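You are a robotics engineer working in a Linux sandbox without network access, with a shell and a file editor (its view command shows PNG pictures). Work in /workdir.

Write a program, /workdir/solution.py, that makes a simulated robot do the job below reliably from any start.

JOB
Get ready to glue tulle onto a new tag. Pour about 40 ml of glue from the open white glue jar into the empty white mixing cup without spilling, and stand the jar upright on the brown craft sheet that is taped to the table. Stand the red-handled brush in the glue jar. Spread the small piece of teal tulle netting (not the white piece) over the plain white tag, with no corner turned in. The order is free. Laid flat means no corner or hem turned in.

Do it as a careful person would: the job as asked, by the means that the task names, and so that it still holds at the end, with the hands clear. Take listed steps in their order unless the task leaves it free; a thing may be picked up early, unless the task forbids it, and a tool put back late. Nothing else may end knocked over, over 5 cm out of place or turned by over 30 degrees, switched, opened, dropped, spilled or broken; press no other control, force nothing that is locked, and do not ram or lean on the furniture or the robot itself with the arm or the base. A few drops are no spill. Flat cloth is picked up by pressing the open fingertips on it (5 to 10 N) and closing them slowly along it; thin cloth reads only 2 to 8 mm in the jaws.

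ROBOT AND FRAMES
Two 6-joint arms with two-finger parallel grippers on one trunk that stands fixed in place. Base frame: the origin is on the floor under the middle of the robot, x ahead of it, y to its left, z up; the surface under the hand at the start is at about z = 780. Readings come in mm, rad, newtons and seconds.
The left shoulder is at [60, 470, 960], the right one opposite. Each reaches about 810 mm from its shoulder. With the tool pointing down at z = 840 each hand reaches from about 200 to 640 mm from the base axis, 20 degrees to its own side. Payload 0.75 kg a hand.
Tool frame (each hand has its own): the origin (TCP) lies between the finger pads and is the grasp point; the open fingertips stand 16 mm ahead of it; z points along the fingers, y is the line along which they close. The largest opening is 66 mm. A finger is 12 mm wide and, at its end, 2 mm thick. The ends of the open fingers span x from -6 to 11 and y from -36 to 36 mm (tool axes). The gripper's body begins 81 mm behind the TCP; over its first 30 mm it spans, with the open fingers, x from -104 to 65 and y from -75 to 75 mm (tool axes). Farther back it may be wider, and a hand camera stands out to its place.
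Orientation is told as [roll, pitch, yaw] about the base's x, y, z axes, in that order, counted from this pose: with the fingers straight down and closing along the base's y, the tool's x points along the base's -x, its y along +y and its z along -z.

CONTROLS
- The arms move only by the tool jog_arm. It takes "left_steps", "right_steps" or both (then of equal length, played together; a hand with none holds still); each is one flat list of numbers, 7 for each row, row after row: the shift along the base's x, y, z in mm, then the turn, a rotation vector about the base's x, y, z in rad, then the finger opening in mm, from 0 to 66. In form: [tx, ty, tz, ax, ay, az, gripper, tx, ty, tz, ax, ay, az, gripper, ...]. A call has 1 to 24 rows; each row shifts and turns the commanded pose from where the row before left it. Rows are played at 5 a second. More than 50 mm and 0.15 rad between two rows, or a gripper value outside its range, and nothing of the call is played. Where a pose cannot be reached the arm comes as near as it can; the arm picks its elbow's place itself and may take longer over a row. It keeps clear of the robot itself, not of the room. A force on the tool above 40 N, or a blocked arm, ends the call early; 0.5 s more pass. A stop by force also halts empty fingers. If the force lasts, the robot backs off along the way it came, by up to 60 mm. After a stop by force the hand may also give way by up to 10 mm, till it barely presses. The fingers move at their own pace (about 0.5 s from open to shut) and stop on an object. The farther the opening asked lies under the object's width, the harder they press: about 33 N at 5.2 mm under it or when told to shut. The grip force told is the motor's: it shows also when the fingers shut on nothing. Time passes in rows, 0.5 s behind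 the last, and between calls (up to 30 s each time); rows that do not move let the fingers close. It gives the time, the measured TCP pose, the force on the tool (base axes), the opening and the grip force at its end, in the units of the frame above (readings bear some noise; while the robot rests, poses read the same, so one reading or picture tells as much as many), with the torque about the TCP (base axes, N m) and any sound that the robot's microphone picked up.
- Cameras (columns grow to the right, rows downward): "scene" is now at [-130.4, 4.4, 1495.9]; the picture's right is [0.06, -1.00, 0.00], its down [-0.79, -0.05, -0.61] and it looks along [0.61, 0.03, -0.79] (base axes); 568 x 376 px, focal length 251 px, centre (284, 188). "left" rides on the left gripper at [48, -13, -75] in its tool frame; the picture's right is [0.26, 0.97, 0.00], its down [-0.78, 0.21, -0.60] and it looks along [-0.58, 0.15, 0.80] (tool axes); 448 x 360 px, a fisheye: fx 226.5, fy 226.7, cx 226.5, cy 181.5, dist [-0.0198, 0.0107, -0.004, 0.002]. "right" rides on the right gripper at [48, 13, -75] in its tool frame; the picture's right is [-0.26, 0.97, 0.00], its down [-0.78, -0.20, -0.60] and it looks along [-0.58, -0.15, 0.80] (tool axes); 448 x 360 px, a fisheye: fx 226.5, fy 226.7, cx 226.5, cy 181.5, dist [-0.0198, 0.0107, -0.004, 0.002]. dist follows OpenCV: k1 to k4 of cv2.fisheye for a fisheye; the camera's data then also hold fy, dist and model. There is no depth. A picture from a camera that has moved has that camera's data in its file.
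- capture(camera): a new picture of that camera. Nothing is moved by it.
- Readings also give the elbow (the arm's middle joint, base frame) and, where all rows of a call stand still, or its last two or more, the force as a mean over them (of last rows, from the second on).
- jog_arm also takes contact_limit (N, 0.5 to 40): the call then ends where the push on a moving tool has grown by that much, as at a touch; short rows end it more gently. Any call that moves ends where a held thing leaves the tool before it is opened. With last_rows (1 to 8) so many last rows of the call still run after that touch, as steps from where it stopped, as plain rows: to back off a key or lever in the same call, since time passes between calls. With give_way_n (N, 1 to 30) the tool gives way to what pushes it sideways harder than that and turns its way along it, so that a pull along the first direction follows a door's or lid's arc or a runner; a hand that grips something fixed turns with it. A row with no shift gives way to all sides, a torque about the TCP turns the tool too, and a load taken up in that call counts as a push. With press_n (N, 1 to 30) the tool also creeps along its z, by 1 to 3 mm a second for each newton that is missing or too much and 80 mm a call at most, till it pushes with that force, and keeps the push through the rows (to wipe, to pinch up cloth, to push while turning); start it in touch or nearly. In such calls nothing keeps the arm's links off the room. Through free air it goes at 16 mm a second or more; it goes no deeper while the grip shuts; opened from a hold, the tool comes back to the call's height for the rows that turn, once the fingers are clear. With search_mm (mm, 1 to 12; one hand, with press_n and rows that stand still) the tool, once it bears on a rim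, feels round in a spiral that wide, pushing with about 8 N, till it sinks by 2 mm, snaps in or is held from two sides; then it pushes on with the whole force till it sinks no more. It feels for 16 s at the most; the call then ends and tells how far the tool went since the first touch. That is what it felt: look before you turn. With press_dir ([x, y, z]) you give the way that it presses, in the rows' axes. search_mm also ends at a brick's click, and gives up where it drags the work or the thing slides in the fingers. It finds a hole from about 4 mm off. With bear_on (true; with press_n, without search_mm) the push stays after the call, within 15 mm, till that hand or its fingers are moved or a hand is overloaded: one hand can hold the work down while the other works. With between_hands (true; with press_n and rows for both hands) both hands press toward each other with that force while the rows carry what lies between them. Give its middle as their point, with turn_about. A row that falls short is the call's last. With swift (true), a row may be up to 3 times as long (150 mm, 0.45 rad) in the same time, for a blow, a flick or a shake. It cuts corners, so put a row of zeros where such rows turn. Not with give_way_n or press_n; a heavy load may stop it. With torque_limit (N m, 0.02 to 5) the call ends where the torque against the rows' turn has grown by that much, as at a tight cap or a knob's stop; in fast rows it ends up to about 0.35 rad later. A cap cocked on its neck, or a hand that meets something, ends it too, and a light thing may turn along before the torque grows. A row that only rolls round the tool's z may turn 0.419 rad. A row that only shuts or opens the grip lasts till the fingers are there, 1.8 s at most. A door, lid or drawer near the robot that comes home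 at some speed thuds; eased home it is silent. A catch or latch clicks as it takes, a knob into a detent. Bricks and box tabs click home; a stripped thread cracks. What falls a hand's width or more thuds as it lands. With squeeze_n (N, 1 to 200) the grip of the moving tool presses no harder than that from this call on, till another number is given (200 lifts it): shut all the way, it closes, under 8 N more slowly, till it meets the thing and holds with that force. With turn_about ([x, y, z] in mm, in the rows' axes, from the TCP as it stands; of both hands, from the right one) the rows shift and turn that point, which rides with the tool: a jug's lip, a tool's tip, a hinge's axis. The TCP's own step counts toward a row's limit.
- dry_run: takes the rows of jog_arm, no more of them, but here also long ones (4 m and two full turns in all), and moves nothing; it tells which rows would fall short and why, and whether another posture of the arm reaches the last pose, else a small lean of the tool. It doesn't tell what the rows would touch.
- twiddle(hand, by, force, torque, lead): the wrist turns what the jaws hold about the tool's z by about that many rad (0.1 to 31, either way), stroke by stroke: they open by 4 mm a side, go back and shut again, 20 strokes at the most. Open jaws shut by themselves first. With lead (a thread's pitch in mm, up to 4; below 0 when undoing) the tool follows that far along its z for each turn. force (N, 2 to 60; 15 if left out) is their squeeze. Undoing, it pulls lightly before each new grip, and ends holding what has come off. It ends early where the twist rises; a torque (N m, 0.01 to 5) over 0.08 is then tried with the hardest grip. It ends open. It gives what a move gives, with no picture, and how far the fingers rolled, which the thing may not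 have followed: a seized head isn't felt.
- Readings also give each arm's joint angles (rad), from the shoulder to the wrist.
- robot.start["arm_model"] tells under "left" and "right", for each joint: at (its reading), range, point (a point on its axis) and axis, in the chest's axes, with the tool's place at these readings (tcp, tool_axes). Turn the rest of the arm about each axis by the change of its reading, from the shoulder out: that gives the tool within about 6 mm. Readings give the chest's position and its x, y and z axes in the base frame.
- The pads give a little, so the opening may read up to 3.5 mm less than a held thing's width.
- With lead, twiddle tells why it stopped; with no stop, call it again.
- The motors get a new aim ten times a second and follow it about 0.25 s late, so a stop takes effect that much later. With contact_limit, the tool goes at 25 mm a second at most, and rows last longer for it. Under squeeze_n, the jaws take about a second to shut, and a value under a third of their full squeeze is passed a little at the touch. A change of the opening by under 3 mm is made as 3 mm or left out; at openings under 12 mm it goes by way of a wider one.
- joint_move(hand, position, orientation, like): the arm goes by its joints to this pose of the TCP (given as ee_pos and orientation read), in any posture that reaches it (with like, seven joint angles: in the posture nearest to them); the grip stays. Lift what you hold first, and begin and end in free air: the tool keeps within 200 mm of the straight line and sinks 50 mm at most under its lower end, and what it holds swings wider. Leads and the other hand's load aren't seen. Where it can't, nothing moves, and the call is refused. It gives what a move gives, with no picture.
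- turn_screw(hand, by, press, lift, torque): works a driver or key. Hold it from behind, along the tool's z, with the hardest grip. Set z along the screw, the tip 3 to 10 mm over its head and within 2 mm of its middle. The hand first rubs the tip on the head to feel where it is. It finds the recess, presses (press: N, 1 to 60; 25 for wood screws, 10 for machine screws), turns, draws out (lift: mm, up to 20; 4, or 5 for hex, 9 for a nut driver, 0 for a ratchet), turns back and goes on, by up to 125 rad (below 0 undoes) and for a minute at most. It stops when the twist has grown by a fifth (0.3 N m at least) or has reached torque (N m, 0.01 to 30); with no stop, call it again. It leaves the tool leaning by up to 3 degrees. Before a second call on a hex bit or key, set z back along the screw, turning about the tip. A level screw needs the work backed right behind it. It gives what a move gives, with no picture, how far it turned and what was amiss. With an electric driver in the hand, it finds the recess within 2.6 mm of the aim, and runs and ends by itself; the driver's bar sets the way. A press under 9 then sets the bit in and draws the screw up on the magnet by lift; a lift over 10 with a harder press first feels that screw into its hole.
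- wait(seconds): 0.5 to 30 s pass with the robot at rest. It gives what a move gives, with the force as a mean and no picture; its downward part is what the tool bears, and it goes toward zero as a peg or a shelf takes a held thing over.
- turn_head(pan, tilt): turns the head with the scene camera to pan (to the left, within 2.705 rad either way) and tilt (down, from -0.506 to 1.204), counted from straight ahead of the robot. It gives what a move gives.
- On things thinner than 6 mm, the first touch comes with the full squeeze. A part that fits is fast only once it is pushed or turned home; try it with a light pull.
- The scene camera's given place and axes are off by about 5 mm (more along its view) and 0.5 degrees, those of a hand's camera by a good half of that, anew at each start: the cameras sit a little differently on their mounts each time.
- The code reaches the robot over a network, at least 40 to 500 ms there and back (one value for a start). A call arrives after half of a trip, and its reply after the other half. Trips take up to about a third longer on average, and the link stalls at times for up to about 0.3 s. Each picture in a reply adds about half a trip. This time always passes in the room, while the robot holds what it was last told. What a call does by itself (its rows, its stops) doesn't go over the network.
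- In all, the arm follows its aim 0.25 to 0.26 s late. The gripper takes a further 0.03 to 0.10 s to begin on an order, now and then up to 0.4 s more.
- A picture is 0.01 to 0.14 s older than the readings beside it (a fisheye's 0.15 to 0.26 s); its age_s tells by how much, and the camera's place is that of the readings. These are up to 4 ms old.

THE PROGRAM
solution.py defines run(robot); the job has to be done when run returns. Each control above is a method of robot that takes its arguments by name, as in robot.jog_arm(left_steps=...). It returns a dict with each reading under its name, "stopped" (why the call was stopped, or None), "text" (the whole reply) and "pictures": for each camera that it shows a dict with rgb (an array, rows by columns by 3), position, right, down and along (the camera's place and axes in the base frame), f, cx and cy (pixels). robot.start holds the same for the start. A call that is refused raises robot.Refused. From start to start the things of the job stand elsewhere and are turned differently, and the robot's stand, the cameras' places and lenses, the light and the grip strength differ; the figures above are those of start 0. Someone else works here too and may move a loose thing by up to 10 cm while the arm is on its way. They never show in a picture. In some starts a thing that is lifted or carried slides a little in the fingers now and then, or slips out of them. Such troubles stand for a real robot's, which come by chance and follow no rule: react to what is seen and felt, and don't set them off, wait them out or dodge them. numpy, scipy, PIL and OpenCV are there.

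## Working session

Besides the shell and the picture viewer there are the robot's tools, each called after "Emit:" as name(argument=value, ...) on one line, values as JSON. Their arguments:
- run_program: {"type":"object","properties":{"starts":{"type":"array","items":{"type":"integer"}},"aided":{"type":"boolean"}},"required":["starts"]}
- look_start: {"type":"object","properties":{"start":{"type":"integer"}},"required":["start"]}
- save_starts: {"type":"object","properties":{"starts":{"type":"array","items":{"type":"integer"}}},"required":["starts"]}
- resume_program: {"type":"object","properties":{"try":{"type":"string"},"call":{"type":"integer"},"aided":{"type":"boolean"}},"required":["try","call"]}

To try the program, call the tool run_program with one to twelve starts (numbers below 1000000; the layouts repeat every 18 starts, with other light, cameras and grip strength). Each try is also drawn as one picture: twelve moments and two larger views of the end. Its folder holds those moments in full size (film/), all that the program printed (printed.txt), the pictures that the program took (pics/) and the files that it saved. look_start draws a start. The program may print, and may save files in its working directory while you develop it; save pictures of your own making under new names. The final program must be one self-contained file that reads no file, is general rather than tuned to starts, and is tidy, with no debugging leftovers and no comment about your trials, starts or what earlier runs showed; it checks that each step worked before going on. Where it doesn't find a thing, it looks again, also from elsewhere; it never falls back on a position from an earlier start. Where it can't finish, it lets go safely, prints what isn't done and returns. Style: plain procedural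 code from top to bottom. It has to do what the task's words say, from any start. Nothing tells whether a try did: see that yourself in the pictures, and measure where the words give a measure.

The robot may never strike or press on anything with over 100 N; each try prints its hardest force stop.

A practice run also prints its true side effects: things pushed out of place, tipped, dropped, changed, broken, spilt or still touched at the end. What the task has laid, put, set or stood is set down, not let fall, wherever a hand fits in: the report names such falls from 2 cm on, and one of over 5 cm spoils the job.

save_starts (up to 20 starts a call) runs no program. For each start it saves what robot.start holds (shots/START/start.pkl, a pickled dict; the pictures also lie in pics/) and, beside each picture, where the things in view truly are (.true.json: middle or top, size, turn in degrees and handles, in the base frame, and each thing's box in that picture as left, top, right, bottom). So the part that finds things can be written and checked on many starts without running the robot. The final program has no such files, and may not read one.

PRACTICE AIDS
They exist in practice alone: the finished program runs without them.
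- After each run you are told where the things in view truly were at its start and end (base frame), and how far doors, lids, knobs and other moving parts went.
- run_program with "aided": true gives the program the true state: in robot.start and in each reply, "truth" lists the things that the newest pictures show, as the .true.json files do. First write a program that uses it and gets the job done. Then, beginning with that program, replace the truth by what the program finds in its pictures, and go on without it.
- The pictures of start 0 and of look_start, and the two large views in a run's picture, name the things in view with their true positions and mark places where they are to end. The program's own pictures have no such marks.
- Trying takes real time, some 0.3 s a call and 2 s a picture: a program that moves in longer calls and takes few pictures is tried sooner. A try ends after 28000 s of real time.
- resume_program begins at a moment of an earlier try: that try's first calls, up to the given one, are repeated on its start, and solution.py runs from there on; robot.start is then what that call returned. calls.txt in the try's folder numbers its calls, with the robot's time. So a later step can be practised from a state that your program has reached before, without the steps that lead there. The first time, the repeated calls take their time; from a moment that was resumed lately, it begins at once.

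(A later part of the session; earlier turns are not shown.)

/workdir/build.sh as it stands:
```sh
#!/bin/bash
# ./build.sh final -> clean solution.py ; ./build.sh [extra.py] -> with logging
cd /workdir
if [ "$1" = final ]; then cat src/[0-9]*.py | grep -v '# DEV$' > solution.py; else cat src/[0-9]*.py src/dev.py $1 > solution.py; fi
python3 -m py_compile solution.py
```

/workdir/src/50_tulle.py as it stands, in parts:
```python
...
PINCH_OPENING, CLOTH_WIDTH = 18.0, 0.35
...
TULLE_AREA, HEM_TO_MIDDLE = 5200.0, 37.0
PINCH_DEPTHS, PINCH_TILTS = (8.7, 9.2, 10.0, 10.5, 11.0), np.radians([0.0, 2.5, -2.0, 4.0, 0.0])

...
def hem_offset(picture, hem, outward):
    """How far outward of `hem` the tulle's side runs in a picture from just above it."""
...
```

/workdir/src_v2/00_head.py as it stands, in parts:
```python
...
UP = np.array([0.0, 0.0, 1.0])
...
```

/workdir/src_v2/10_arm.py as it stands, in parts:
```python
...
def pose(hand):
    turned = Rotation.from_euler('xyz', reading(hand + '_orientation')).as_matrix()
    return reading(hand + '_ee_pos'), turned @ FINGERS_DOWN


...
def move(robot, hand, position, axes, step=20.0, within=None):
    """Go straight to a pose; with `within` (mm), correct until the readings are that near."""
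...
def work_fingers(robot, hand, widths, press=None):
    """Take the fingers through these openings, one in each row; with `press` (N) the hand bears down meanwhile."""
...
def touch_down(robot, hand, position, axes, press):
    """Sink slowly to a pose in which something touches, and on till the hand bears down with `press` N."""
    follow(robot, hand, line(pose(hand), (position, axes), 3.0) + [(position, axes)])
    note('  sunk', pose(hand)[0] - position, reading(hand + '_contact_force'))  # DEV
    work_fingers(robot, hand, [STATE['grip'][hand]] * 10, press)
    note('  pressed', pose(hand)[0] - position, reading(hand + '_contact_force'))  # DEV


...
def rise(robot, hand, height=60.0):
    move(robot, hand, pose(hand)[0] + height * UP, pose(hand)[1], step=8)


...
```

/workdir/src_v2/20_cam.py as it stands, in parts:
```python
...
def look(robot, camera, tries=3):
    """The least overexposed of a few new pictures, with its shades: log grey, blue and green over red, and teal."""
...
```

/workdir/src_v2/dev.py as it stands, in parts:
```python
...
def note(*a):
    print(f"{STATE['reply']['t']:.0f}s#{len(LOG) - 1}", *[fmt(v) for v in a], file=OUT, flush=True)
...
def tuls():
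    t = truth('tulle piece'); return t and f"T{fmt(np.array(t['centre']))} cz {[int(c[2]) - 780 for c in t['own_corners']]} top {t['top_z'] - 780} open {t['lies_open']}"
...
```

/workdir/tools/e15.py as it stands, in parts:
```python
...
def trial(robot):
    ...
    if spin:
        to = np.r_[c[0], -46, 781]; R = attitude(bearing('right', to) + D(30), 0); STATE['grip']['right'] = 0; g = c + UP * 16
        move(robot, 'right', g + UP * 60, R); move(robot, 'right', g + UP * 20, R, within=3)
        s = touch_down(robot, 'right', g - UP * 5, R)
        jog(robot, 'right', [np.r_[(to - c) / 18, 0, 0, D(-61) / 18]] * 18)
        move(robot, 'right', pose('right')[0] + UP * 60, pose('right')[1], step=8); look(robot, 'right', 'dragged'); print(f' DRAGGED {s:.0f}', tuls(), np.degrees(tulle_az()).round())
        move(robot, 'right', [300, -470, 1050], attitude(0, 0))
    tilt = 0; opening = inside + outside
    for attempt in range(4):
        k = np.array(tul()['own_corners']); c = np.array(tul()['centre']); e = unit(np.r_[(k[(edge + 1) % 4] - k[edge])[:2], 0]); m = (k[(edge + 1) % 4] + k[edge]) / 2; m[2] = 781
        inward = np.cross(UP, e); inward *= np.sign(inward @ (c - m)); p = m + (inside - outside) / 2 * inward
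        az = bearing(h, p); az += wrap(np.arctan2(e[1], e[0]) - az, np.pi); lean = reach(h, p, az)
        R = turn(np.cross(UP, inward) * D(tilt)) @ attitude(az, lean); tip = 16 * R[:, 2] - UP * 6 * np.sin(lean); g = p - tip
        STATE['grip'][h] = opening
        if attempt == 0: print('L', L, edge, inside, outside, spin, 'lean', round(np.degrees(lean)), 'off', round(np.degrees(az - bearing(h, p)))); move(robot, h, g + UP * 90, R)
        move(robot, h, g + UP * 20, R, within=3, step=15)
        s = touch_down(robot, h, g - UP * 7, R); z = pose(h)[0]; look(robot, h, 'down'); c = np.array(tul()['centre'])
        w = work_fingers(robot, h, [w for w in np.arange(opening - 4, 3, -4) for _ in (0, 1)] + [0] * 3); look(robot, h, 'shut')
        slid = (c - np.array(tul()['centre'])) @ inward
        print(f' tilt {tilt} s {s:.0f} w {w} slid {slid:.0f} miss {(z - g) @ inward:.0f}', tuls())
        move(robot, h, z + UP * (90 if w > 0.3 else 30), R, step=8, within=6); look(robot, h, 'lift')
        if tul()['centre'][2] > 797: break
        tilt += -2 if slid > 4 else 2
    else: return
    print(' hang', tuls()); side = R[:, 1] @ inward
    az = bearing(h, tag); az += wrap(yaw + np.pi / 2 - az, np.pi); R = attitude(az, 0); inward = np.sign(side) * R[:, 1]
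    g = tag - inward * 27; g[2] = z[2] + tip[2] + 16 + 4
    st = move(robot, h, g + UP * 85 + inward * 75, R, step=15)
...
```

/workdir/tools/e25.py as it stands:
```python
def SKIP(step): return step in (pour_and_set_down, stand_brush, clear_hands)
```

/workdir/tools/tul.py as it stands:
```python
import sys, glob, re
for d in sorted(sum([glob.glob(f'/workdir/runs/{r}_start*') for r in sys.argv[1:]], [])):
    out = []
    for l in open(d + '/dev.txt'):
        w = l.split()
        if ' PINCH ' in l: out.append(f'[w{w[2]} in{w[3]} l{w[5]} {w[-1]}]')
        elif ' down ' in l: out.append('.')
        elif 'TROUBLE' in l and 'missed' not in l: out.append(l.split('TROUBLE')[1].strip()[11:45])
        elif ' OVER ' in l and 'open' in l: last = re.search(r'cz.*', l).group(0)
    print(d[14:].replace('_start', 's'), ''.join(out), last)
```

Emit:
run_program(starts=[31340,81205,92348,70494,143,134,118,121,112,140,47109,103419], aided=true)

```text
start 31340: the program ran to its end; ended at 91 s after 50 calls; force stops 0; side effects: none; picture: runs/034_start31340/film.png
truly, at the start (base frame, mm): glue jar middle [502.0, 291.0, 822.0], turned -167.0 degrees; mixing cup middle [491.0, 174.0, 805.0], turned 109.0 degrees; craft sheet top [740.0, 70.0, 780.0], turned -90.0 degrees; glue brush middle [338.0, -55.0, 785.0], turned -90.0 degrees; tulle piece middle [490.0, -51.0, 783.0], its own corners [[450.0, -20.0, 780.0], [461.0, -92.0, 781.0], [530.0, -84.0, 781.0], [518.0, -9.0, 782.0]], 99% lying open; white chipboard tag top [451.0, 74.0, 781.0], turned -76.0 degrees; white chipboard tag middle [451.0, 74.0, 781.0], turned -76.0 degrees
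truly, at the end (base frame, mm): glue jar middle [502.0, 291.0, 822.0], turned -167.0 degrees; mixing cup middle [491.0, 174.0, 805.0], turned 109.0 degrees; glue brush middle [338.0, -55.0, 785.0], turned -90.0 degrees; tulle piece middle [455.0, 68.0, 784.0], its own corners [[412.0, 92.0, 784.0], [434.0, 23.0, 780.0], [501.0, 44.0, 783.0], [471.0, 115.0, 786.0]], 99% lying open; white chipboard tag top [451.0, 74.0, 781.0], turned -76.0 degrees; white chipboard tag middle [451.0, 74.0, 781.0], turned -76.0 degrees; decorated tag middle [735.0, 49.0, 792.0], turned -87.0 degrees; tulle piece middle [688.0, 291.0, 783.0], its own corners [[625.0, 336.0, 781.0], [628.0, 239.0, 781.0], [750.0, 238.0, 781.0], [747.0, 345.0, 782.0]], 92% lying open; paper towel middle [689.0, -199.0, 782.0], its own corners [[661.0, -116.0, 782.0], [611.0, -238.0, 781.0], [718.0, -282.0, 780.0], [768.0, -160.0, 781.0]], 100% lying open; glue jar lid middle [827.0, -75.0, 787.0], turned -90.0 degrees; brown chipboard tag middle [650.0, 430.0, 781.0], turned -87.0 degrees; heat tool middle [647.0, -479.0, 805.0], turned -65.0 degrees

start 81205: the program ran to its end; ended at 84 s after 51 calls; force stops 0; side effects: none; picture: runs/034_start81205/film.png
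truly, at the start (base frame, mm): glue jar middle [437.0, 342.0, 822.0], turned 111.0 degrees; mixing cup middle [314.0, 261.0, 805.0], turned -131.0 degrees; craft sheet top [690.0, 70.0, 780.0], turned -90.0 degrees; glue brush middle [288.0, -55.0, 785.0], turned -90.0 degrees; tulle piece middle [440.0, -51.0, 783.0], its own corners [[400.0, -20.0, 780.0], [411.0, -92.0, 781.0], [480.0, -84.0, 781.0], [468.0, -9.0, 782.0]], 99% lying open; white chipboard tag top [464.0, 196.0, 782.0], turned -22.0 degrees; heat tool switch middle [602.0, -490.0, 834.0], slid to 0.0 (shut 0.0, open 10.0); heat tool middle [597.0, -479.0, 805.0], turned -65.0 degrees; white chipboard tag middle [464.0, 196.0, 781.0], turned -22.0 degrees; brown chipboard tag middle [600.0, 430.0, 781.0], turned -87.0 degrees; sponge middle [715.0, -480.0, 796.0]; tulle piece middle [638.0, 291.0, 783.0], its own corners [[575.0, 336.0, 781.0], [578.0, 239.0, 781.0], [700.0, 238.0, 781.0], [697.0, 345.0, 782.0]], 92% lying open; paper towel middle [639.0, -199.0, 782.0], its own corners [[611.0, -116.0, 782.0], [561.0, -238.0, 781.0], [668.0, -282.0, 780.0], [718.0, -160.0, 781.0]], 100% lying open; grey chipboard tag middle [600.0, 630.0, 781.0], turned -88.0 degrees
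truly, at the end (base frame, mm): glue jar middle [437.0, 342.0, 822.0], turned 111.0 degrees; mixing cup middle [314.0, 261.0, 805.0], turned -131.0 degrees; craft sheet top [690.0, 70.0, 780.0], turned -90.0 degrees; glue brush middle [288.0, -55.0, 785.0], turned -90.0 degrees; tulle piece middle [461.0, 195.0, 785.0], its own corners [[426.0, 232.0, 785.0], [425.0, 161.0, 782.0], [495.0, 156.0, 783.0], [495.0, 233.0, 786.0]], 98% lying open; white chipboard tag top [464.0, 196.0, 782.0], turned -22.0 degrees; white chipboard tag middle [464.0, 196.0, 781.0], turned -22.0 degrees; tulle piece middle [638.0, 291.0, 783.0], its own corners [[575.0, 336.0, 781.0], [578.0, 239.0, 781.0], [700.0, 238.0, 781.0], [697.0, 345.0, 782.0]], 92% lying open; decorated tag middle [685.0, 49.0, 792.0], turned -87.0 degrees; brown chipboard tag middle [600.0, 430.0, 781.0], turned -87.0 degrees; dream stamp middle [750.0, 435.0, 793.0], turned -84.0 degrees; heat tool middle [597.0, -479.0, 805.0], turned -65.0 degrees; glue jar lid middle [777.0, -75.0, 787.0], turned -90.0 degrees; thanks stamp middle [740.0, 525.0, 793.0], turned -93.0 degrees; paper towel middle [639.0, -199.0, 782.0], its own corners [[611.0, -116.0, 782.0], [561.0, -238.0, 781.0], [668.0, -282.0, 780.0], [718.0, -160.0, 781.0]], 100% lying open
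truly, parts that move: heat tool switch slides from 0 (shut) to 10 (open) mm: 0 at the start, 0 to 0 on the way, 0 at the end

start 92348: the program ran to its end; ended at 69 s after 37 calls; force stops 0; side effects: none; picture: runs/034_start92348/film.png
truly, at the start (base frame, mm): glue jar middle [487.0, 345.0, 822.0], turned 70.0 degrees; mixing cup middle [320.0, 322.0, 805.0], turned -117.0 degrees; craft sheet top [740.0, 120.0, 780.0], turned -90.0 degrees; glue brush middle [338.0, -5.0, 785.0], turned -90.0 degrees; tulle piece middle [490.0, -1.0, 783.0], its own corners [[450.0, 30.0, 780.0], [461.0, -42.0, 781.0], [530.0, -34.0, 781.0], [518.0, 41.0, 782.0]], 99% lying open; white chipboard tag top [419.0, 120.0, 781.0], turned -44.0 degrees; white chipboard tag middle [419.0, 120.0, 781.0], turned -44.0 degrees
truly, at the end (base frame, mm): glue jar middle [487.0, 345.0, 822.0], turned 70.0 degrees; mixing cup middle [320.0, 322.0, 805.0], turned -117.0 degrees; glue brush middle [338.0, -5.0, 785.0], turned -90.0 degrees; tulle piece middle [420.0, 116.0, 784.0], its own corners [[372.0, 129.0, 781.0], [409.0, 68.0, 782.0], [470.0, 102.0, 782.0], [426.0, 165.0, 787.0]], 98% lying open; white chipboard tag top [419.0, 120.0, 781.0], turned -44.0 degrees; white chipboard tag middle [419.0, 120.0, 781.0], turned -44.0 degrees; decorated tag middle [735.0, 99.0, 792.0], turned -87.0 degrees; tulle piece middle [688.0, 341.0, 783.0], its own corners [[625.0, 386.0, 781.0], [628.0, 289.0, 781.0], [750.0, 288.0, 781.0], [747.0, 395.0, 782.0]], 92% lying open; paper towel middle [689.0, -149.0, 782.0], its own corners [[661.0, -66.0, 782.0], [611.0, -188.0, 781.0], [718.0, -232.0, 780.0], [768.0, -110.0, 781.0]], 100% lying open; brown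 chipboard tag middle [650.0, 480.0, 781.0], turned -87.0 degrees; glue jar lid middle [827.0, -25.0, 787.0], turned -90.0 degrees; heat tool middle [647.0, -429.0, 805.0], turned -65.0 degrees
truly, parts that move: heat tool switch slides from 0 (shut) to 10 (open) mm: 0 at the start, 0 to 0 on the way, 0 at the end

start 70494: the program ran to its end; ended at 131 s after 79 calls; force stops 0; side effects: none; picture: runs/034_start70494/film.png
truly, at the start (base frame, mm): glue jar middle [405.0, 181.0, 822.0], turned -79.0 degrees; mixing cup middle [359.0, 297.0, 805.0], turned 107.0 degrees; craft sheet top [690.0, 70.0, 780.0], turned -90.0 degrees; glue brush middle [288.0, -55.0, 785.0], turned -90.0 degrees; tulle piece middle [440.0, -51.0, 783.0], its own corners [[400.0, -20.0, 780.0], [411.0, -92.0, 781.0], [480.0, -84.0, 781.0], [468.0, -9.0, 782.0]], 99% lying open; white chipboard tag top [377.0, 74.0, 781.0], turned -86.0 degrees; white chipboard tag middle [377.0, 74.0, 781.0], turned -86.0 degrees; brown chipboard tag middle [600.0, 430.0, 781.0], turned -87.0 degrees; tulle piece middle [638.0, 291.0, 783.0], its own corners [[575.0, 336.0, 781.0], [578.0, 238.0, 781.0], [700.0, 238.0, 781.0], [697.0, 345.0, 782.0]], 92% lying open
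truly, at the end (base frame, mm): glue jar middle [405.0, 181.0, 822.0], turned -79.0 degrees; mixing cup middle [359.0, 297.0, 805.0], turned 107.0 degrees; glue brush middle [288.0, -55.0, 785.0], turned -90.0 degrees; tulle piece middle [377.0, 73.0, 784.0], its own corners [[331.0, 93.0, 784.0], [357.0, 28.0, 782.0], [423.0, 49.0, 782.0], [395.0, 121.0, 785.0]], 100% lying open; white chipboard tag top [377.0, 74.0, 781.0], turned -86.0 degrees; white chipboard tag middle [377.0, 74.0, 781.0], turned -86.0 degrees; decorated tag middle [685.0, 49.0, 792.0], turned -87.0 degrees; tulle piece middle [638.0, 291.0, 783.0], its own corners [[575.0, 336.0, 781.0], [578.0, 238.0, 781.0], [700.0, 238.0, 781.0], [697.0, 345.0, 782.0]], 92% lying open; paper towel middle [639.0, -199.0, 782.0], its own corners [[611.0, -116.0, 782.0], [561.0, -238.0, 781.0], [667.0, -282.0, 780.0], [718.0, -160.0, 781.0]], 100% lying open; heat tool middle [597.0, -479.0, 805.0], turned -65.0 degrees; brown chipboard tag middle [600.0, 430.0, 781.0], turned -87.0 degrees; glue jar lid middle [777.0, -75.0, 787.0], turned -90.0 degrees

start 143: the program ran to its end; ended at 64 s after 35 calls; force stops 0; side effects: none; picture: runs/034_start143/film.png
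truly, at the start (base frame, mm): glue jar middle [511.0, 201.0, 822.0], turned -153.0 degrees; mixing cup middle [330.0, 199.0, 805.0], turned 33.0 degrees; craft sheet top [740.0, 70.0, 780.0], turned -90.0 degrees; glue brush middle [338.0, -55.0, 785.0], turned -90.0 degrees; tulle piece middle [490.0, -51.0, 783.0], its own corners [[450.0, -20.0, 780.0], [461.0, -92.0, 781.0], [530.0, -84.0, 781.0], [518.0, -9.0, 782.0]], 99% lying open; white chipboard tag top [488.0, 69.0, 781.0], turned -179.0 degrees; white chipboard tag middle [488.0, 69.0, 781.0], turned -179.0 degrees; tulle piece middle [688.0, 291.0, 783.0], its own corners [[625.0, 336.0, 781.0], [628.0, 239.0, 781.0], [750.0, 238.0, 781.0], [747.0, 345.0, 782.0]], 92% lying open
truly, at the end (base frame, mm): glue jar middle [511.0, 201.0, 822.0], turned -153.0 degrees; mixing cup middle [330.0, 199.0, 805.0], turned 33.0 degrees; glue brush middle [338.0, -55.0, 785.0], turned -90.0 degrees; tulle piece middle [484.0, 69.0, 785.0], its own corners [[446.0, 102.0, 783.0], [451.0, 31.0, 782.0], [521.0, 33.0, 783.0], [514.0, 109.0, 787.0]], 99% lying open; white chipboard tag top [488.0, 69.0, 781.0], turned -179.0 degrees; white chipboard tag middle [488.0, 69.0, 781.0], turned -179.0 degrees; decorated tag middle [735.0, 49.0, 792.0], turned -87.0 degrees; tulle piece middle [688.0, 291.0, 783.0], its own corners [[625.0, 336.0, 781.0], [628.0, 239.0, 781.0], [750.0, 238.0, 781.0], [747.0, 345.0, 782.0]], 92% lying open; paper towel middle [689.0, -199.0, 782.0], its own corners [[661.0, -116.0, 782.0], [611.0, -238.0, 781.0], [718.0, -282.0, 780.0], [768.0, -160.0, 781.0]], 100% lying open; glue jar lid middle [827.0, -75.0, 787.0], turned -90.0 degrees; brown chipboard tag middle [650.0, 430.0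, 781.0], turned -87.0 degrees; heat tool middle [647.0, -479.0, 805.0], turned -65.0 degrees

start 134: the program ran to its end; ended at 77 s after 37 calls; force stops 0; side effects: none; picture: runs/034_start134/film.png
truly, at the start (base frame, mm): glue jar middle [487.0, 345.0, 822.0], turned 70.0 degrees; mixing cup middle [320.0, 322.0, 805.0], turned -117.0 degrees; craft sheet top [740.0, 120.0, 780.0], turned -90.0 degrees; glue brush middle [338.0, -5.0, 785.0], turned -90.0 degrees; tulle piece middle [490.0, -1.0, 783.0], its own corners [[450.0, 30.0, 780.0], [461.0, -42.0, 781.0], [530.0, -34.0, 781.0], [518.0, 41.0, 782.0]], 99% lying open; white chipboard tag top [419.0, 120.0, 781.0], turned -44.0 degrees; white chipboard tag middle [419.0, 120.0, 781.0], turned -44.0 degrees
truly, at the end (base frame, mm): glue jar middle [487.0, 345.0, 822.0], turned 70.0 degrees; mixing cup middle [320.0, 322.0, 805.0], turned -117.0 degrees; glue brush middle [338.0, -5.0, 785.0], turned -90.0 degrees; tulle piece middle [421.0, 114.0, 784.0], its own corners [[373.0, 126.0, 780.0], [411.0, 65.0, 782.0], [471.0, 100.0, 780.0], [427.0, 163.0, 786.0]], 98% lying open; white chipboard tag top [419.0, 120.0, 781.0], turned -44.0 degrees; white chipboard tag middle [419.0, 120.0, 781.0], turned -44.0 degrees; decorated tag middle [736.0, 99.0, 792.0], turned -87.0 degrees; tulle piece middle [688.0, 341.0, 783.0], its own corners [[625.0, 386.0, 781.0], [628.0, 288.0, 781.0], [750.0, 288.0, 781.0], [747.0, 395.0, 782.0]], 92% lying open; paper towel middle [689.0, -149.0, 782.0], its own corners [[661.0, -66.0, 782.0], [611.0, -188.0, 781.0], [717.0, -232.0, 780.0], [768.0, -110.0, 781.0]], 100% lying open; glue jar lid middle [827.0, -25.0, 787.0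], turned -90.0 degrees; brown chipboard tag middle [650.0, 480.0, 781.0], turned -87.0 degrees; heat tool middle [647.0, -429.0, 805.0], turned -65.0 degrees

start 118: the program ran to its end; ended at 92 s after 54 calls; force stops 0; side effects: none; picture: runs/034_start118/film.png
truly, at the start (base frame, mm): glue jar middle [419.0, 249.0, 822.0], turned 84.0 degrees; mixing cup middle [309.0, 356.0, 805.0], turned -153.0 degrees; craft sheet top [690.0, 70.0, 780.0], turned -90.0 degrees; glue brush middle [288.0, -55.0, 785.0], turned -90.0 degrees; tulle piece middle [440.0, -51.0, 783.0], its own corners [[400.0, -20.0, 780.0], [411.0, -92.0, 781.0], [480.0, -84.0, 781.0], [468.0, -9.0, 782.0]], 99% lying open; white chipboard tag top [433.0, 109.0, 781.0], turned 47.0 degrees; white chipboard tag middle [433.0, 109.0, 781.0], turned 47.0 degrees
truly, at the end (base frame, mm): glue jar middle [419.0, 249.0, 822.0], turned 84.0 degrees; mixing cup middle [309.0, 356.0, 805.0], turned -153.0 degrees; craft sheet top [690.0, 70.0, 780.0], turned -90.0 degrees; glue brush middle [288.0, -55.0, 785.0], turned -90.0 degrees; tulle piece middle [427.0, 110.0, 785.0], its own corners [[416.0, 160.0, 782.0], [380.0, 96.0, 782.0], [440.0, 60.0, 783.0], [472.0, 130.0, 786.0]], 98% lying open; white chipboard tag top [433.0, 109.0, 781.0], turned 47.0 degrees; white chipboard tag middle [433.0, 109.0, 781.0], turned 47.0 degrees; decorated tag middle [685.0, 49.0, 792.0], turned -87.0 degrees; tulle piece middle [638.0, 291.0, 783.0], its own corners [[575.0, 336.0, 781.0], [578.0, 239.0, 781.0], [700.0, 238.0, 781.0], [697.0, 345.0, 782.0]], 92% lying open; brown chipboard tag middle [600.0, 430.0, 781.0], turned -87.0 degrees; paper towel middle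 [639.0, -199.0, 782.0], its own corners [[611.0, -116.0, 782.0], [561.0, -238.0, 781.0], [668.0, -282.0, 780.0], [718.0, -160.0, 781.0]], 100% lying open; glue jar lid middle [777.0, -75.0, 787.0], turned -90.0 degrees; heat tool middle [597.0, -479.0, 805.0], turned -65.0 degrees

start 121: the program ran to its end; ended at 78 s after 54 calls; force stops 0; side effects: none; picture: runs/034_start121/film.png
truly, at the start (base frame, mm): glue jar middle [421.0, 244.0, 822.0], turned -7.0 degrees; mixing cup middle [284.0, 288.0, 805.0], turned 35.0 degrees; craft sheet top [690.0, 70.0, 780.0], turned -90.0 degrees; glue brush middle [288.0, -55.0, 785.0], turned -90.0 degrees; tulle piece middle [440.0, -51.0, 783.0], its own corners [[400.0, -20.0, 780.0], [411.0, -92.0, 781.0], [480.0, -84.0, 781.0], [468.0, -9.0, 782.0]], 99% lying open; white chipboard tag top [343.0, 151.0, 781.0], turned 95.0 degrees; white chipboard tag middle [343.0, 151.0, 781.0], turned 95.0 degrees
truly, at the end (base frame, mm): glue jar middle [421.0, 244.0, 822.0], turned -7.0 degrees; mixing cup middle [284.0, 288.0, 805.0], turned 35.0 degrees; craft sheet top [690.0, 70.0, 780.0], turned -90.0 degrees; glue brush middle [288.0, -55.0, 785.0], turned -90.0 degrees; tulle piece middle [338.0, 148.0, 785.0], its own corners [[297.0, 177.0, 784.0], [312.0, 105.0, 781.0], [380.0, 120.0, 782.0], [364.0, 191.0, 785.0]], 96% lying open; white chipboard tag top [343.0, 151.0, 781.0], turned 95.0 degrees; white chipboard tag middle [343.0, 151.0, 781.0], turned 95.0 degrees; tulle piece middle [638.0, 291.0, 783.0], its own corners [[575.0, 336.0, 781.0], [578.0, 238.0, 781.0], [700.0, 238.0, 781.0], [697.0, 345.0, 782.0]], 92% lying open; decorated tag middle [685.0, 49.0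, 792.0], turned -87.0 degrees; brown chipboard tag middle [600.0, 430.0, 781.0], turned -87.0 degrees; heat tool middle [597.0, -479.0, 805.0], turned -65.0 degrees

start 112: the program ran to its end; ended at 163 s after 91 calls; force stops 0; side effects: none; picture: runs/034_start112/film.png
truly, at the start (base frame, mm): glue jar middle [504.0, 298.0, 822.0], turned 94.0 degrees; mixing cup middle [361.0, 402.0, 805.0], turned -118.0 degrees; craft sheet top [740.0, 70.0, 780.0], turned -90.0 degrees; glue brush middle [338.0, -55.0, 785.0], turned -90.0 degrees; tulle piece middle [490.0, -51.0, 783.0], its own corners [[450.0, -20.0, 780.0], [461.0, -92.0, 781.0], [530.0, -84.0, 781.0], [518.0, -9.0, 782.0]], 99% lying open; white chipboard tag top [472.0, 180.0, 781.0], turned 93.0 degrees; heat tool middle [647.0, -479.0, 805.0], turned -65.0 degrees; sponge middle [765.0, -480.0, 796.0]
truly, at the end (base frame, mm): glue jar middle [504.0, 298.0, 822.0], turned 94.0 degrees; mixing cup middle [361.0, 402.0, 805.0], turned -118.0 degrees; craft sheet top [740.0, 70.0, 780.0], turned -90.0 degrees; glue brush middle [338.0, -55.0, 785.0], turned -90.0 degrees; tulle piece middle [469.0, 183.0, 784.0], its own corners [[429.0, 214.0, 782.0], [439.0, 143.0, 782.0], [508.0, 149.0, 783.0], [497.0, 224.0, 788.0]], 99% lying open; white chipboard tag top [472.0, 180.0, 781.0], turned 93.0 degrees; white chipboard tag middle [472.0, 180.0, 781.0], turned 93.0 degrees; tulle piece middle [688.0, 291.0, 783.0], its own corners [[625.0, 336.0, 781.0], [628.0, 239.0, 781.0], [750.0, 238.0, 781.0], [747.0, 345.0, 782.0]], 92% lying open; decorated tag middle [735.0, 49.0, 792.0], turned -87.0 degrees; brown chipboard tag middle [650.0, 430.0, 781.0],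 turned -87.0 degrees; dream stamp middle [800.0, 435.0, 793.0], turned -84.0 degrees; glue jar lid middle [827.0, -75.0, 787.0], turned -90.0 degrees; heat tool middle [647.0, -479.0, 805.0], turned -65.0 degrees; paper towel middle [689.0, -199.0, 782.0], its own corners [[661.0, -116.0, 782.0], [611.0, -238.0, 781.0], [718.0, -282.0, 780.0], [768.0, -160.0, 781.0]], 100% lying open

start 140: the program ran to its end; ended at 116 s after 59 calls; force stops 0; side effects: none; picture: runs/034_start140/film.png
truly, at the start (base frame, mm): glue jar middle [463.0, 307.0, 822.0], turned -150.0 degrees; mixing cup middle [425.0, 441.0, 805.0], turned 167.0 degrees; craft sheet top [690.0, 70.0, 780.0], turned -90.0 degrees; glue brush middle [288.0, -55.0, 785.0], turned -90.0 degrees; tulle piece middle [440.0, -51.0, 783.0], its own corners [[400.0, -20.0, 780.0], [411.0, -92.0, 781.0], [480.0, -84.0, 781.0], [468.0, -9.0, 782.0]], 99% lying open; white chipboard tag top [330.0, 206.0, 781.0], turned 110.0 degrees; white chipboard tag middle [330.0, 206.0, 781.0], turned 110.0 degrees; brown chipboard tag middle [600.0, 430.0, 781.0], turned -87.0 degrees
truly, at the end (base frame, mm): glue jar middle [463.0, 307.0, 822.0], turned -150.0 degrees; mixing cup middle [425.0, 441.0, 805.0], turned 167.0 degrees; craft sheet top [690.0, 70.0, 780.0], turned -90.0 degrees; glue brush middle [288.0, -55.0, 785.0], turned -90.0 degrees; tulle piece middle [329.0, 197.0, 784.0], its own corners [[285.0, 223.0, 785.0], [306.0, 153.0, 781.0], [373.0, 171.0, 782.0], [349.0, 245.0, 783.0]], 99% lying open; white chipboard tag top [330.0, 206.0, 781.0], turned 110.0 degrees; white chipboard tag middle [330.0, 206.0, 781.0], turned 110.0 degrees; tulle piece middle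 [638.0, 291.0, 783.0], its own corners [[575.0, 336.0, 781.0], [578.0, 239.0, 781.0], [700.0, 238.0, 781.0], [697.0, 345.0, 782.0]], 92% lying open; brown chipboard tag middle [600.0, 430.0, 781.0], turned -87.0 degrees; decorated tag middle [685.0, 49.0, 792.0], turned -87.0 degrees; heat tool middle [597.0, -479.0, 805.0], turned -65.0 degrees
truly, parts that move: heat tool switch slides from 0 (shut) to 10 (open) mm: 0 at the start, 0 to 0 on the way, 0 at the end

start 47109: the program ran to its end; ended at 108 s after 55 calls; force stops 0; side effects: none; picture: runs/034_start47109/film.png
truly, at the start (base frame, mm): glue jar middle [483.0, 422.0, 822.0], turned -56.0 degrees; mixing cup middle [300.0, 343.0, 805.0], turned -153.0 degrees; craft sheet top [690.0, -30.0, 780.0], turned -90.0 degrees; glue brush middle [288.0, -155.0, 785.0], turned -90.0 degrees; tulle piece middle [440.0, -151.0, 783.0], its own corners [[400.0, -120.0, 780.0], [411.0, -192.0, 781.0], [480.0, -184.0, 781.0], [468.0, -109.0, 782.0]], 99% lying open; white chipboard tag top [353.0, 182.0, 781.0], turned 12.0 degrees; white chipboard tag middle [353.0, 182.0, 781.0], turned 12.0 degrees
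truly, at the end (base frame, mm): glue jar middle [483.0, 422.0, 822.0], turned -56.0 degrees; mixing cup middle [300.0, 343.0, 805.0], turned -153.0 degrees; craft sheet top [690.0, -30.0, 780.0], turned -90.0 degrees; glue brush middle [288.0, -155.0, 785.0], turned -90.0 degrees; tulle piece middle [354.0, 182.0, 784.0], its own corners [[313.0, 212.0, 783.0], [324.0, 142.0, 782.0], [394.0, 149.0, 783.0], [381.0, 225.0, 786.0]], 99% lying open; white chipboard tag top [353.0, 182.0, 781.0], turned 12.0 degrees; white chipboard tag middle [353.0, 182.0, 781.0], turned 12.0 degrees; tulle piece middle [638.0, 191.0, 783.0], its own corners [[575.0, 236.0, 781.0], [578.0, 138.0, 781.0], [700.0, 138.0, 781.0], [697.0, 245.0, 782.0]], 92% lying open; brown chipboard tag middle [600.0, 330.0, 781.0], turned -87.0 degrees; decorated tag middle [685.0, -51.0, 792.0], turned -87.0 degrees; heat tool middle [597.0, -579.0, 805.0], turned -65.0 degrees; dream stamp middle [750.0, 335.0, 793.0], turned -84.0 degrees; grey chipboard tag middle [600.0, 530.0, 781.0], turned -88.0 degrees
truly, parts that move: embosser lever turns from -28 (shut) to 0 (open) degrees: -28 at the start, -28 to -28 on the way, -28 at the end

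start 103419: the program ran to its end; ended at 123 s after 66 calls; force stops 0; side effects: none; picture: runs/034_start103419/film.png
truly, at the start (base frame, mm): glue jar middle [499.0, 396.0, 822.0], turned -91.0 degrees; mixing cup middle [348.0, 353.0, 805.0], turned -27.0 degrees; craft sheet top [740.0, 70.0, 780.0], turned -90.0 degrees; glue brush middle [338.0, -55.0, 785.0], turned -90.0 degrees; tulle piece middle [490.0, -51.0, 783.0], its own corners [[450.0, -20.0, 780.0], [461.0, -92.0, 781.0], [530.0, -84.0, 781.0], [518.0, -9.0, 782.0]], 99% lying open; white chipboard tag top [455.0, 140.0, 781.0], turned -141.0 degrees; white chipboard tag middle [455.0, 140.0, 781.0], turned -141.0 degrees
truly, at the end (base frame, mm): glue jar middle [499.0, 396.0, 822.0], turned -91.0 degrees; mixing cup middle [348.0, 353.0, 805.0], turned -27.0 degrees; craft sheet top [740.0, 70.0, 780.0], turned -90.0 degrees; glue brush middle [338.0, -55.0, 785.0], turned -90.0 degrees; tulle piece middle [448.0, 144.0, 786.0], its own corners [[401.0, 161.0, 794.0], [435.0, 95.0, 782.0], [496.0, 127.0, 782.0], [455.0, 190.0, 797.0]], 94% lying open; white chipboard tag top [455.0, 140.0, 781.0], turned -141.0 degrees; white chipboard tag middle [455.0, 140.0, 781.0], turned -141.0 degrees; tulle piece middle [688.0, 291.0, 783.0], its own corners [[625.0, 336.0, 781.0], [628.0, 238.0, 781.0], [750.0, 238.0, 781.0], [747.0, 345.0, 782.0]], 92% lying open; decorated tag middle [735.0, 49.0, 792.0], turned -87.0 degrees; brown chipboard tag middle [650.0, 430.0, 781.0], turned -87.0 degrees; paper towel middle [689.0, -199.0, 782.0], its own corners [[661.0, -116.0, 782.0], [611.0, -238.0, 781.0], [717.0, -282.0, 780.0], [768.0, -160.0, 781.0]], 100%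 lying open; glue jar lid middle [827.0, -75.0, 787.0], turned -90.0 degrees; heat tool middle [647.0, -479.0, 805.0], turned -65.0 degrees
```

```bash
cd /workdir; python3 tools/tul.py 034; grep -E "PINCH|down|lifted|laid|plan|TROUBLE|slid|STOPPED" runs/034_start103419/dev.txt | cut -c1-170
```

```text
034s103419 ...[w1.40 in16.3 l4.0 0.88] cz [14, 2, 2, 17] top 17.0 open 0.94 off[-7.5 -2.92]
034s112 ...[w1.20 in12.1 l0.00 0.96] cz [2, 2, 3, 8] top 11.0 open 0.99 off[2.84 -3.2]
034s118 ...[w1.40 in12.2 l18.0 0.91] cz [2, 2, 3, 6] top 13.0 open 0.98 off[5.1 3.4]
034s121 ..[w0.90 in10.1 l16.0 0.9] cz [4, 1, 2, 5] top 12.0 open 0.96 off[5.2 2.55]
034s134 .[w1.50 in8.3 l12.0 0.93] cz [0, 2, 0, 6] top 11.0 open 0.98 off[-2.93 -5.6]
034s140 .[w1.20 in8.9 l4.0 0.95] cz [5, 1, 2, 3] top 10.0 open 0.99 off[4.0 8.1]
034s143 .[w0.70 in9.9 l36.0 0.95] cz [3, 2, 3, 7] top 11.0 open 0.99 off[-0.07 -4.0]
034s31340 .[w0.70 in8.5 l20.0 0.9] cz [4, 0, 3, 6] top 10.0 open 0.99 off[2.43 -6.8]
034s47109 .[w1.10 in9.2 l0.00 0.95] cz [3, 2, 3, 6] top 12.0 open 0.99 off[-0.21 -0.98]
034s70494 ...[w0.00 in3.0 l16.0 1.0]..[w1.30 in8.2 l12.3 0.96] cz [4, 2, 2, 5] top 12.0 open 1.0 off[-0.07 -1.00]
034s81205 ...[w1.10 in12.9 l16.0 0.93] cz [5, 2, 3, 6] top 12.0 open 0.98 off[-2.05 2.41]
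034s92348 .[w1.00 in7.5 l12.0 0.92] cz [1, 2, 2, 7] top 12.0 open 0.98 off[-2.18 -3.5]
56s#9   slid [-15.5 58.0 0.00] T[476.0 5.0 783.0] cz [0, 1, 1, 4] top 10.0 open 1.0
65s#10 plan 31.4 [-0.33 0.94 0.00] 4.0 [-0.44 0.90 0.00] 5158.0 T[476.0 5.0 783.0] cz [0, 1, 1, 4] top 10.0 open 1.0
80s#13   down 2.71 0.40 781.7 T[477.0 5.0 782.0] cz [1, 1, 1, 4] top 11.0 open 1.0
89s#14   down -4.1 0.49 781.7 T[476.0 6.0 782.0] cz [1, 1, 1, 4] top 11.0 open 1.0
97s#15   down -7.6 -4.6 781.2 T[476.0 7.0 782.0] cz [1, 1, 1, 5] top 11.0 open 1.0
102s#15 PINCH 1.40 16.3 lean 4.0 T[475.0 14.0 784.0] cz [13, 0, 1, 21] top 21.0 open 0.88
104s#15   lifted [-2.50 2.40 8.5] T[471.0 20.0 802.0] cz [46, 0, 0, 55] top 55.0 open 0.73
114s#15   laid T[448.0 145.0 788.0] cz [23, 2, 4, 30] top 30.0 open 0.86 [-10.3 10.4 2.70]
```

```bash
cd /workdir && for s in 103419 112 118 70494 81205 121; do echo == $s; awk '/ plan /{on=1} on' runs/034_start$s/dev.txt | grep -E "hem offset|sunk|pressed|down|PINCH" | sed -E 's/^[0-9]+s#[0-9]+ +//; s/ T\[.*//; s/(sunk|pressed) (\[[^]]*\]).*/\1\2/; s/hem offset (\S+).*/h\1/' | tr '\n' ' '; echo; done
```

```text
== 103419
h-0.25 sunk[-0.39 1.79 0.81] pressed[-0.29 1.59 0.71] h0.25 down 2.71 0.40 781.7 sunk[-0.73 0.16 0.20] pressed[-0.23 -0.34 0.00] h2.75 down -4.1 0.49 781.7 sunk[4.0 -3.5 15.0] pressed[6.2 -4.8 -0.50] h1.25 down -7.6 -4.6 781.2 PINCH 1.40 16.3 lean 4.0 
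== 112
h5.2 h-0.75 sunk[-1.64 -0.32 6.2] pressed[0.46 -2.82 1.30] h0.25 down -1.89 0.76 782.3 sunk[-1.89 0.86 0.00] pressed[-1.69 0.36 0.00] h0.25 down 2.32 1.71 782.3 sunk[-0.67 -0.26 0.20] pressed[-0.77 -0.36 0.20] h2.75 down -3.4 -0.33 782.5 PINCH 1.20 12.1 lean 0.00 
== 118
h-1.75 sunk[0.80 1.02 0.80] pressed[1.00 1.02 0.60] h-0.75 down 2.90 -0.43 781.6 sunk[0.35 -2.95 8.4] pressed[2.85 -5.9 -0.30] h-0.25 down -6.6 -1.04 781.3 sunk[3.8 -2.22 13.9] pressed[4.9 -3.9 0.20] h3.2 down -3.5 -2.90 781.5 PINCH 1.40 12.2 lean 18.0 
== 70494
h0.25 sunk[0.56 0.75 -0.26] pressed[1.06 0.65 -0.86] h-0.25 down 2.04 -0.40 780.1 sunk[1.35 -4.2 3.9] pressed[2.65 -5.3 0.10] h-0.25 down -5.7 -1.08 780.2 sunk[-1.78 0.83 5.9] pressed[-0.58 -1.07 0.00] h-2.75 down 5.7 2.03 780.2 PINCH 0.00 3.0 lean 16.0 h0.25 sunk[0.81 1.13 1.10] pressed[1.01 0.83 -0.60] h-1.25 down 3.2 -0.47 780.4 sunk[0.14 2.61 0.10] pressed[0.34 2.31 0.10] h0.75 down 1.02 0.02 780.5 PINCH 1.30 8.2 lean 12.3 
== 81205
h1.25 sunk[-0.63 1.09 -1.46] pressed[-0.73 1.19 -1.56] h-3.8 down 6.3 1.40 779.4 sunk[-0.86 -1.27 -0.20] pressed[-0.96 -1.27 -0.10] h3.8 down -5.8 0.67 779.3 sunk[2.97 -3.5 15.9] pressed[4.1 -4.8 0.30] h-0.25 down -4.2 -4.3 779.6 PINCH 1.10 12.9 lean 16.0 
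== 121
h2.25 sunk[0.87 1.28 -0.76] pressed[2.57 0.08 -1.36] h-1.25 down 2.31 -1.81 779.6 sunk[0.10 1.58 0.20] pressed[0.00 1.68 0.20] h3.2 down -1.42 1.58 779.8 PINCH 0.90 10.1 lean 16.0 
```

```bash
cd /workdir && python3 - <<'E'
import glob, re, numpy as np
first, later = [], []
for d in sorted(sum([glob.glob(f'runs/{r}_start*') for r in ('025','027','028','034')], [])):
    n = 0
    for l in open(d + '/dev.txt'):
        w = l.split()
        if len(w) > 1 and w[1] == 'plan': n = 0; lean = float(re.search(r'\] (\S+) \[', l).group(1))
        if len(w) > 1 and w[1] == 'down':
            (later if n else first).append((float(w[2]), lean)); n += 1
f = np.array(first); l = np.array(later)
print(len(f), np.percentile(f[:, 0], [5, 25, 50, 75, 95]).round(1), 'lean<8', np.median(f[f[:,1] < 8, 0]), 'lean>=8', np.median(f[f[:,1] >= 8, 0]))
print(len(l), np.percentile(l[:, 0], [5, 25, 50, 75, 95]).round(1))
E
sed -n 150,186p src/50_tulle.py
```

```text
57 [-4.1 -0.3  1.6  2.6  4. ] lean<8 1.74 lean>=8 1.21
36 [-7.9 -4.2 -1.8  1.1  8. ]

def pinch_hem(robot, outward, hem, axes):
    """Pinch up a hem with one finger on the cloth and one beside it; returns where the hand found the hem.

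    A shallow pinch creases the cloth least. After a miss the next one is a little deeper, and tilted,
    since the fingertips may not be as level as they read.
    """
    variant = STATE['misses'] % len(PINCH_DEPTHS)
    axes = turn(np.cross(UP, outward) * PINCH_TILTS[variant]) @ axes
    straddle = tips_at(outward * (PINCH_OPENING / 2 - PINCH_DEPTHS[variant]), axes)
    for _ in range(3):
        move(robot, 'left', hem + straddle + 22 * UP, axes, step=15, within=2)
        offset = hem_offset(look(robot, 'left'), hem, outward)
        if offset is None:
            raise Unfinished('the tulle was no longer in its place')
        hem = hem + offset * outward
        if abs(offset) < 5:
            break
    aim = hem + straddle - 1.5 * heading(bearing('left', hem))
    for attempt in range(3):
        touch_down(robot, 'left', aim, axes, 2)
        hem[2] = (pose('left')[0] - straddle)[2]
        hem = hem + (hem_offset(look(robot, 'left'), hem, outward) or 0.0) * outward
        miss = pose('left')[0] - straddle - hem
        note('  down', miss @ outward, miss @ np.cross(UP, outward), hem[2], tuls())  # DEV
        if attempt == 2 or abs(miss @ outward) < 1.5:
            break
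        aim = hem + straddle - 0.7 * (pose('left')[0] - aim) * [1, 1, 0]
        rise(robot, 'left', 35)
        move(robot, 'left', aim + 15 * UP, axes, within=2)
    work_fingers(robot, 'left', [PINCH_OPENING] * 3 + [14, 14, 10, 10, 6, 6, 0, 0, 0], 3)
    note('PINCH', opening('left'), PINCH_DEPTHS[variant] - miss @ outward, 'lean', lean_of(axes), tuls())  # DEV
    STATE['misses'] += opening('left') < CLOTH_WIDTH
    hold('left', 'tulle', CLOTH_WIDTH)
    return hem
```

```bash
cd /workdir && python3 - <<'E'
p='src/50_tulle.py'; s=open(p).read()
a=s.index("    aim = hem + straddle - 1.5 * heading"); b=s.index("    work_fingers(robot, 'left', [PINCH_OPENING] * 3")
s=s[:a]+"""    for attempt in range(4):
        touch_down(robot, 'left', hem + straddle + correction, axes, 2)
        hem[2] = (pose('left')[0] - straddle)[2]
        hem = hem + (hem_offset(look(robot, 'left'), hem, outward) or 0.0) * outward
        miss = (pose('left')[0] - straddle - hem) @ outward
        note('  down', miss, hem[2], tuls())  # DEV
        if attempt == 3 or -1.6 < miss < 2.5:
            break
        correction = correction - 0.3 * miss * outward
        rise(robot, 'left', 90)
        move(robot, 'left', hem + straddle + correction + 22 * UP, axes, step=15, within=2)
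"""+s[b:]
s=s.replace("    for attempt in range(4):\n        touch_down(robot, 'left', hem + straddle + correction","    correction = np.zeros(3)\n    for attempt in range(4):\n        touch_down(robot, 'left', hem + straddle + correction")
s=s.replace("PINCH_DEPTHS[variant] - miss @ outward","PINCH_DEPTHS[variant] - miss")
s=s.replace("PINCH_DEPTHS, PINCH_TILTS = (8.7, 9.2,","PINCH_DEPTHS, PINCH_TILTS = (8.5, 9.2,")
open(p,'w').write(s)
p='tools/tul.py'; s=open(p).read()
s=s.replace("out.append('.')","out.append(w[2] + ' ')")
open(p,'w').write(s)
E
./build.sh tools/e25.py
```

```text
(no output)
```

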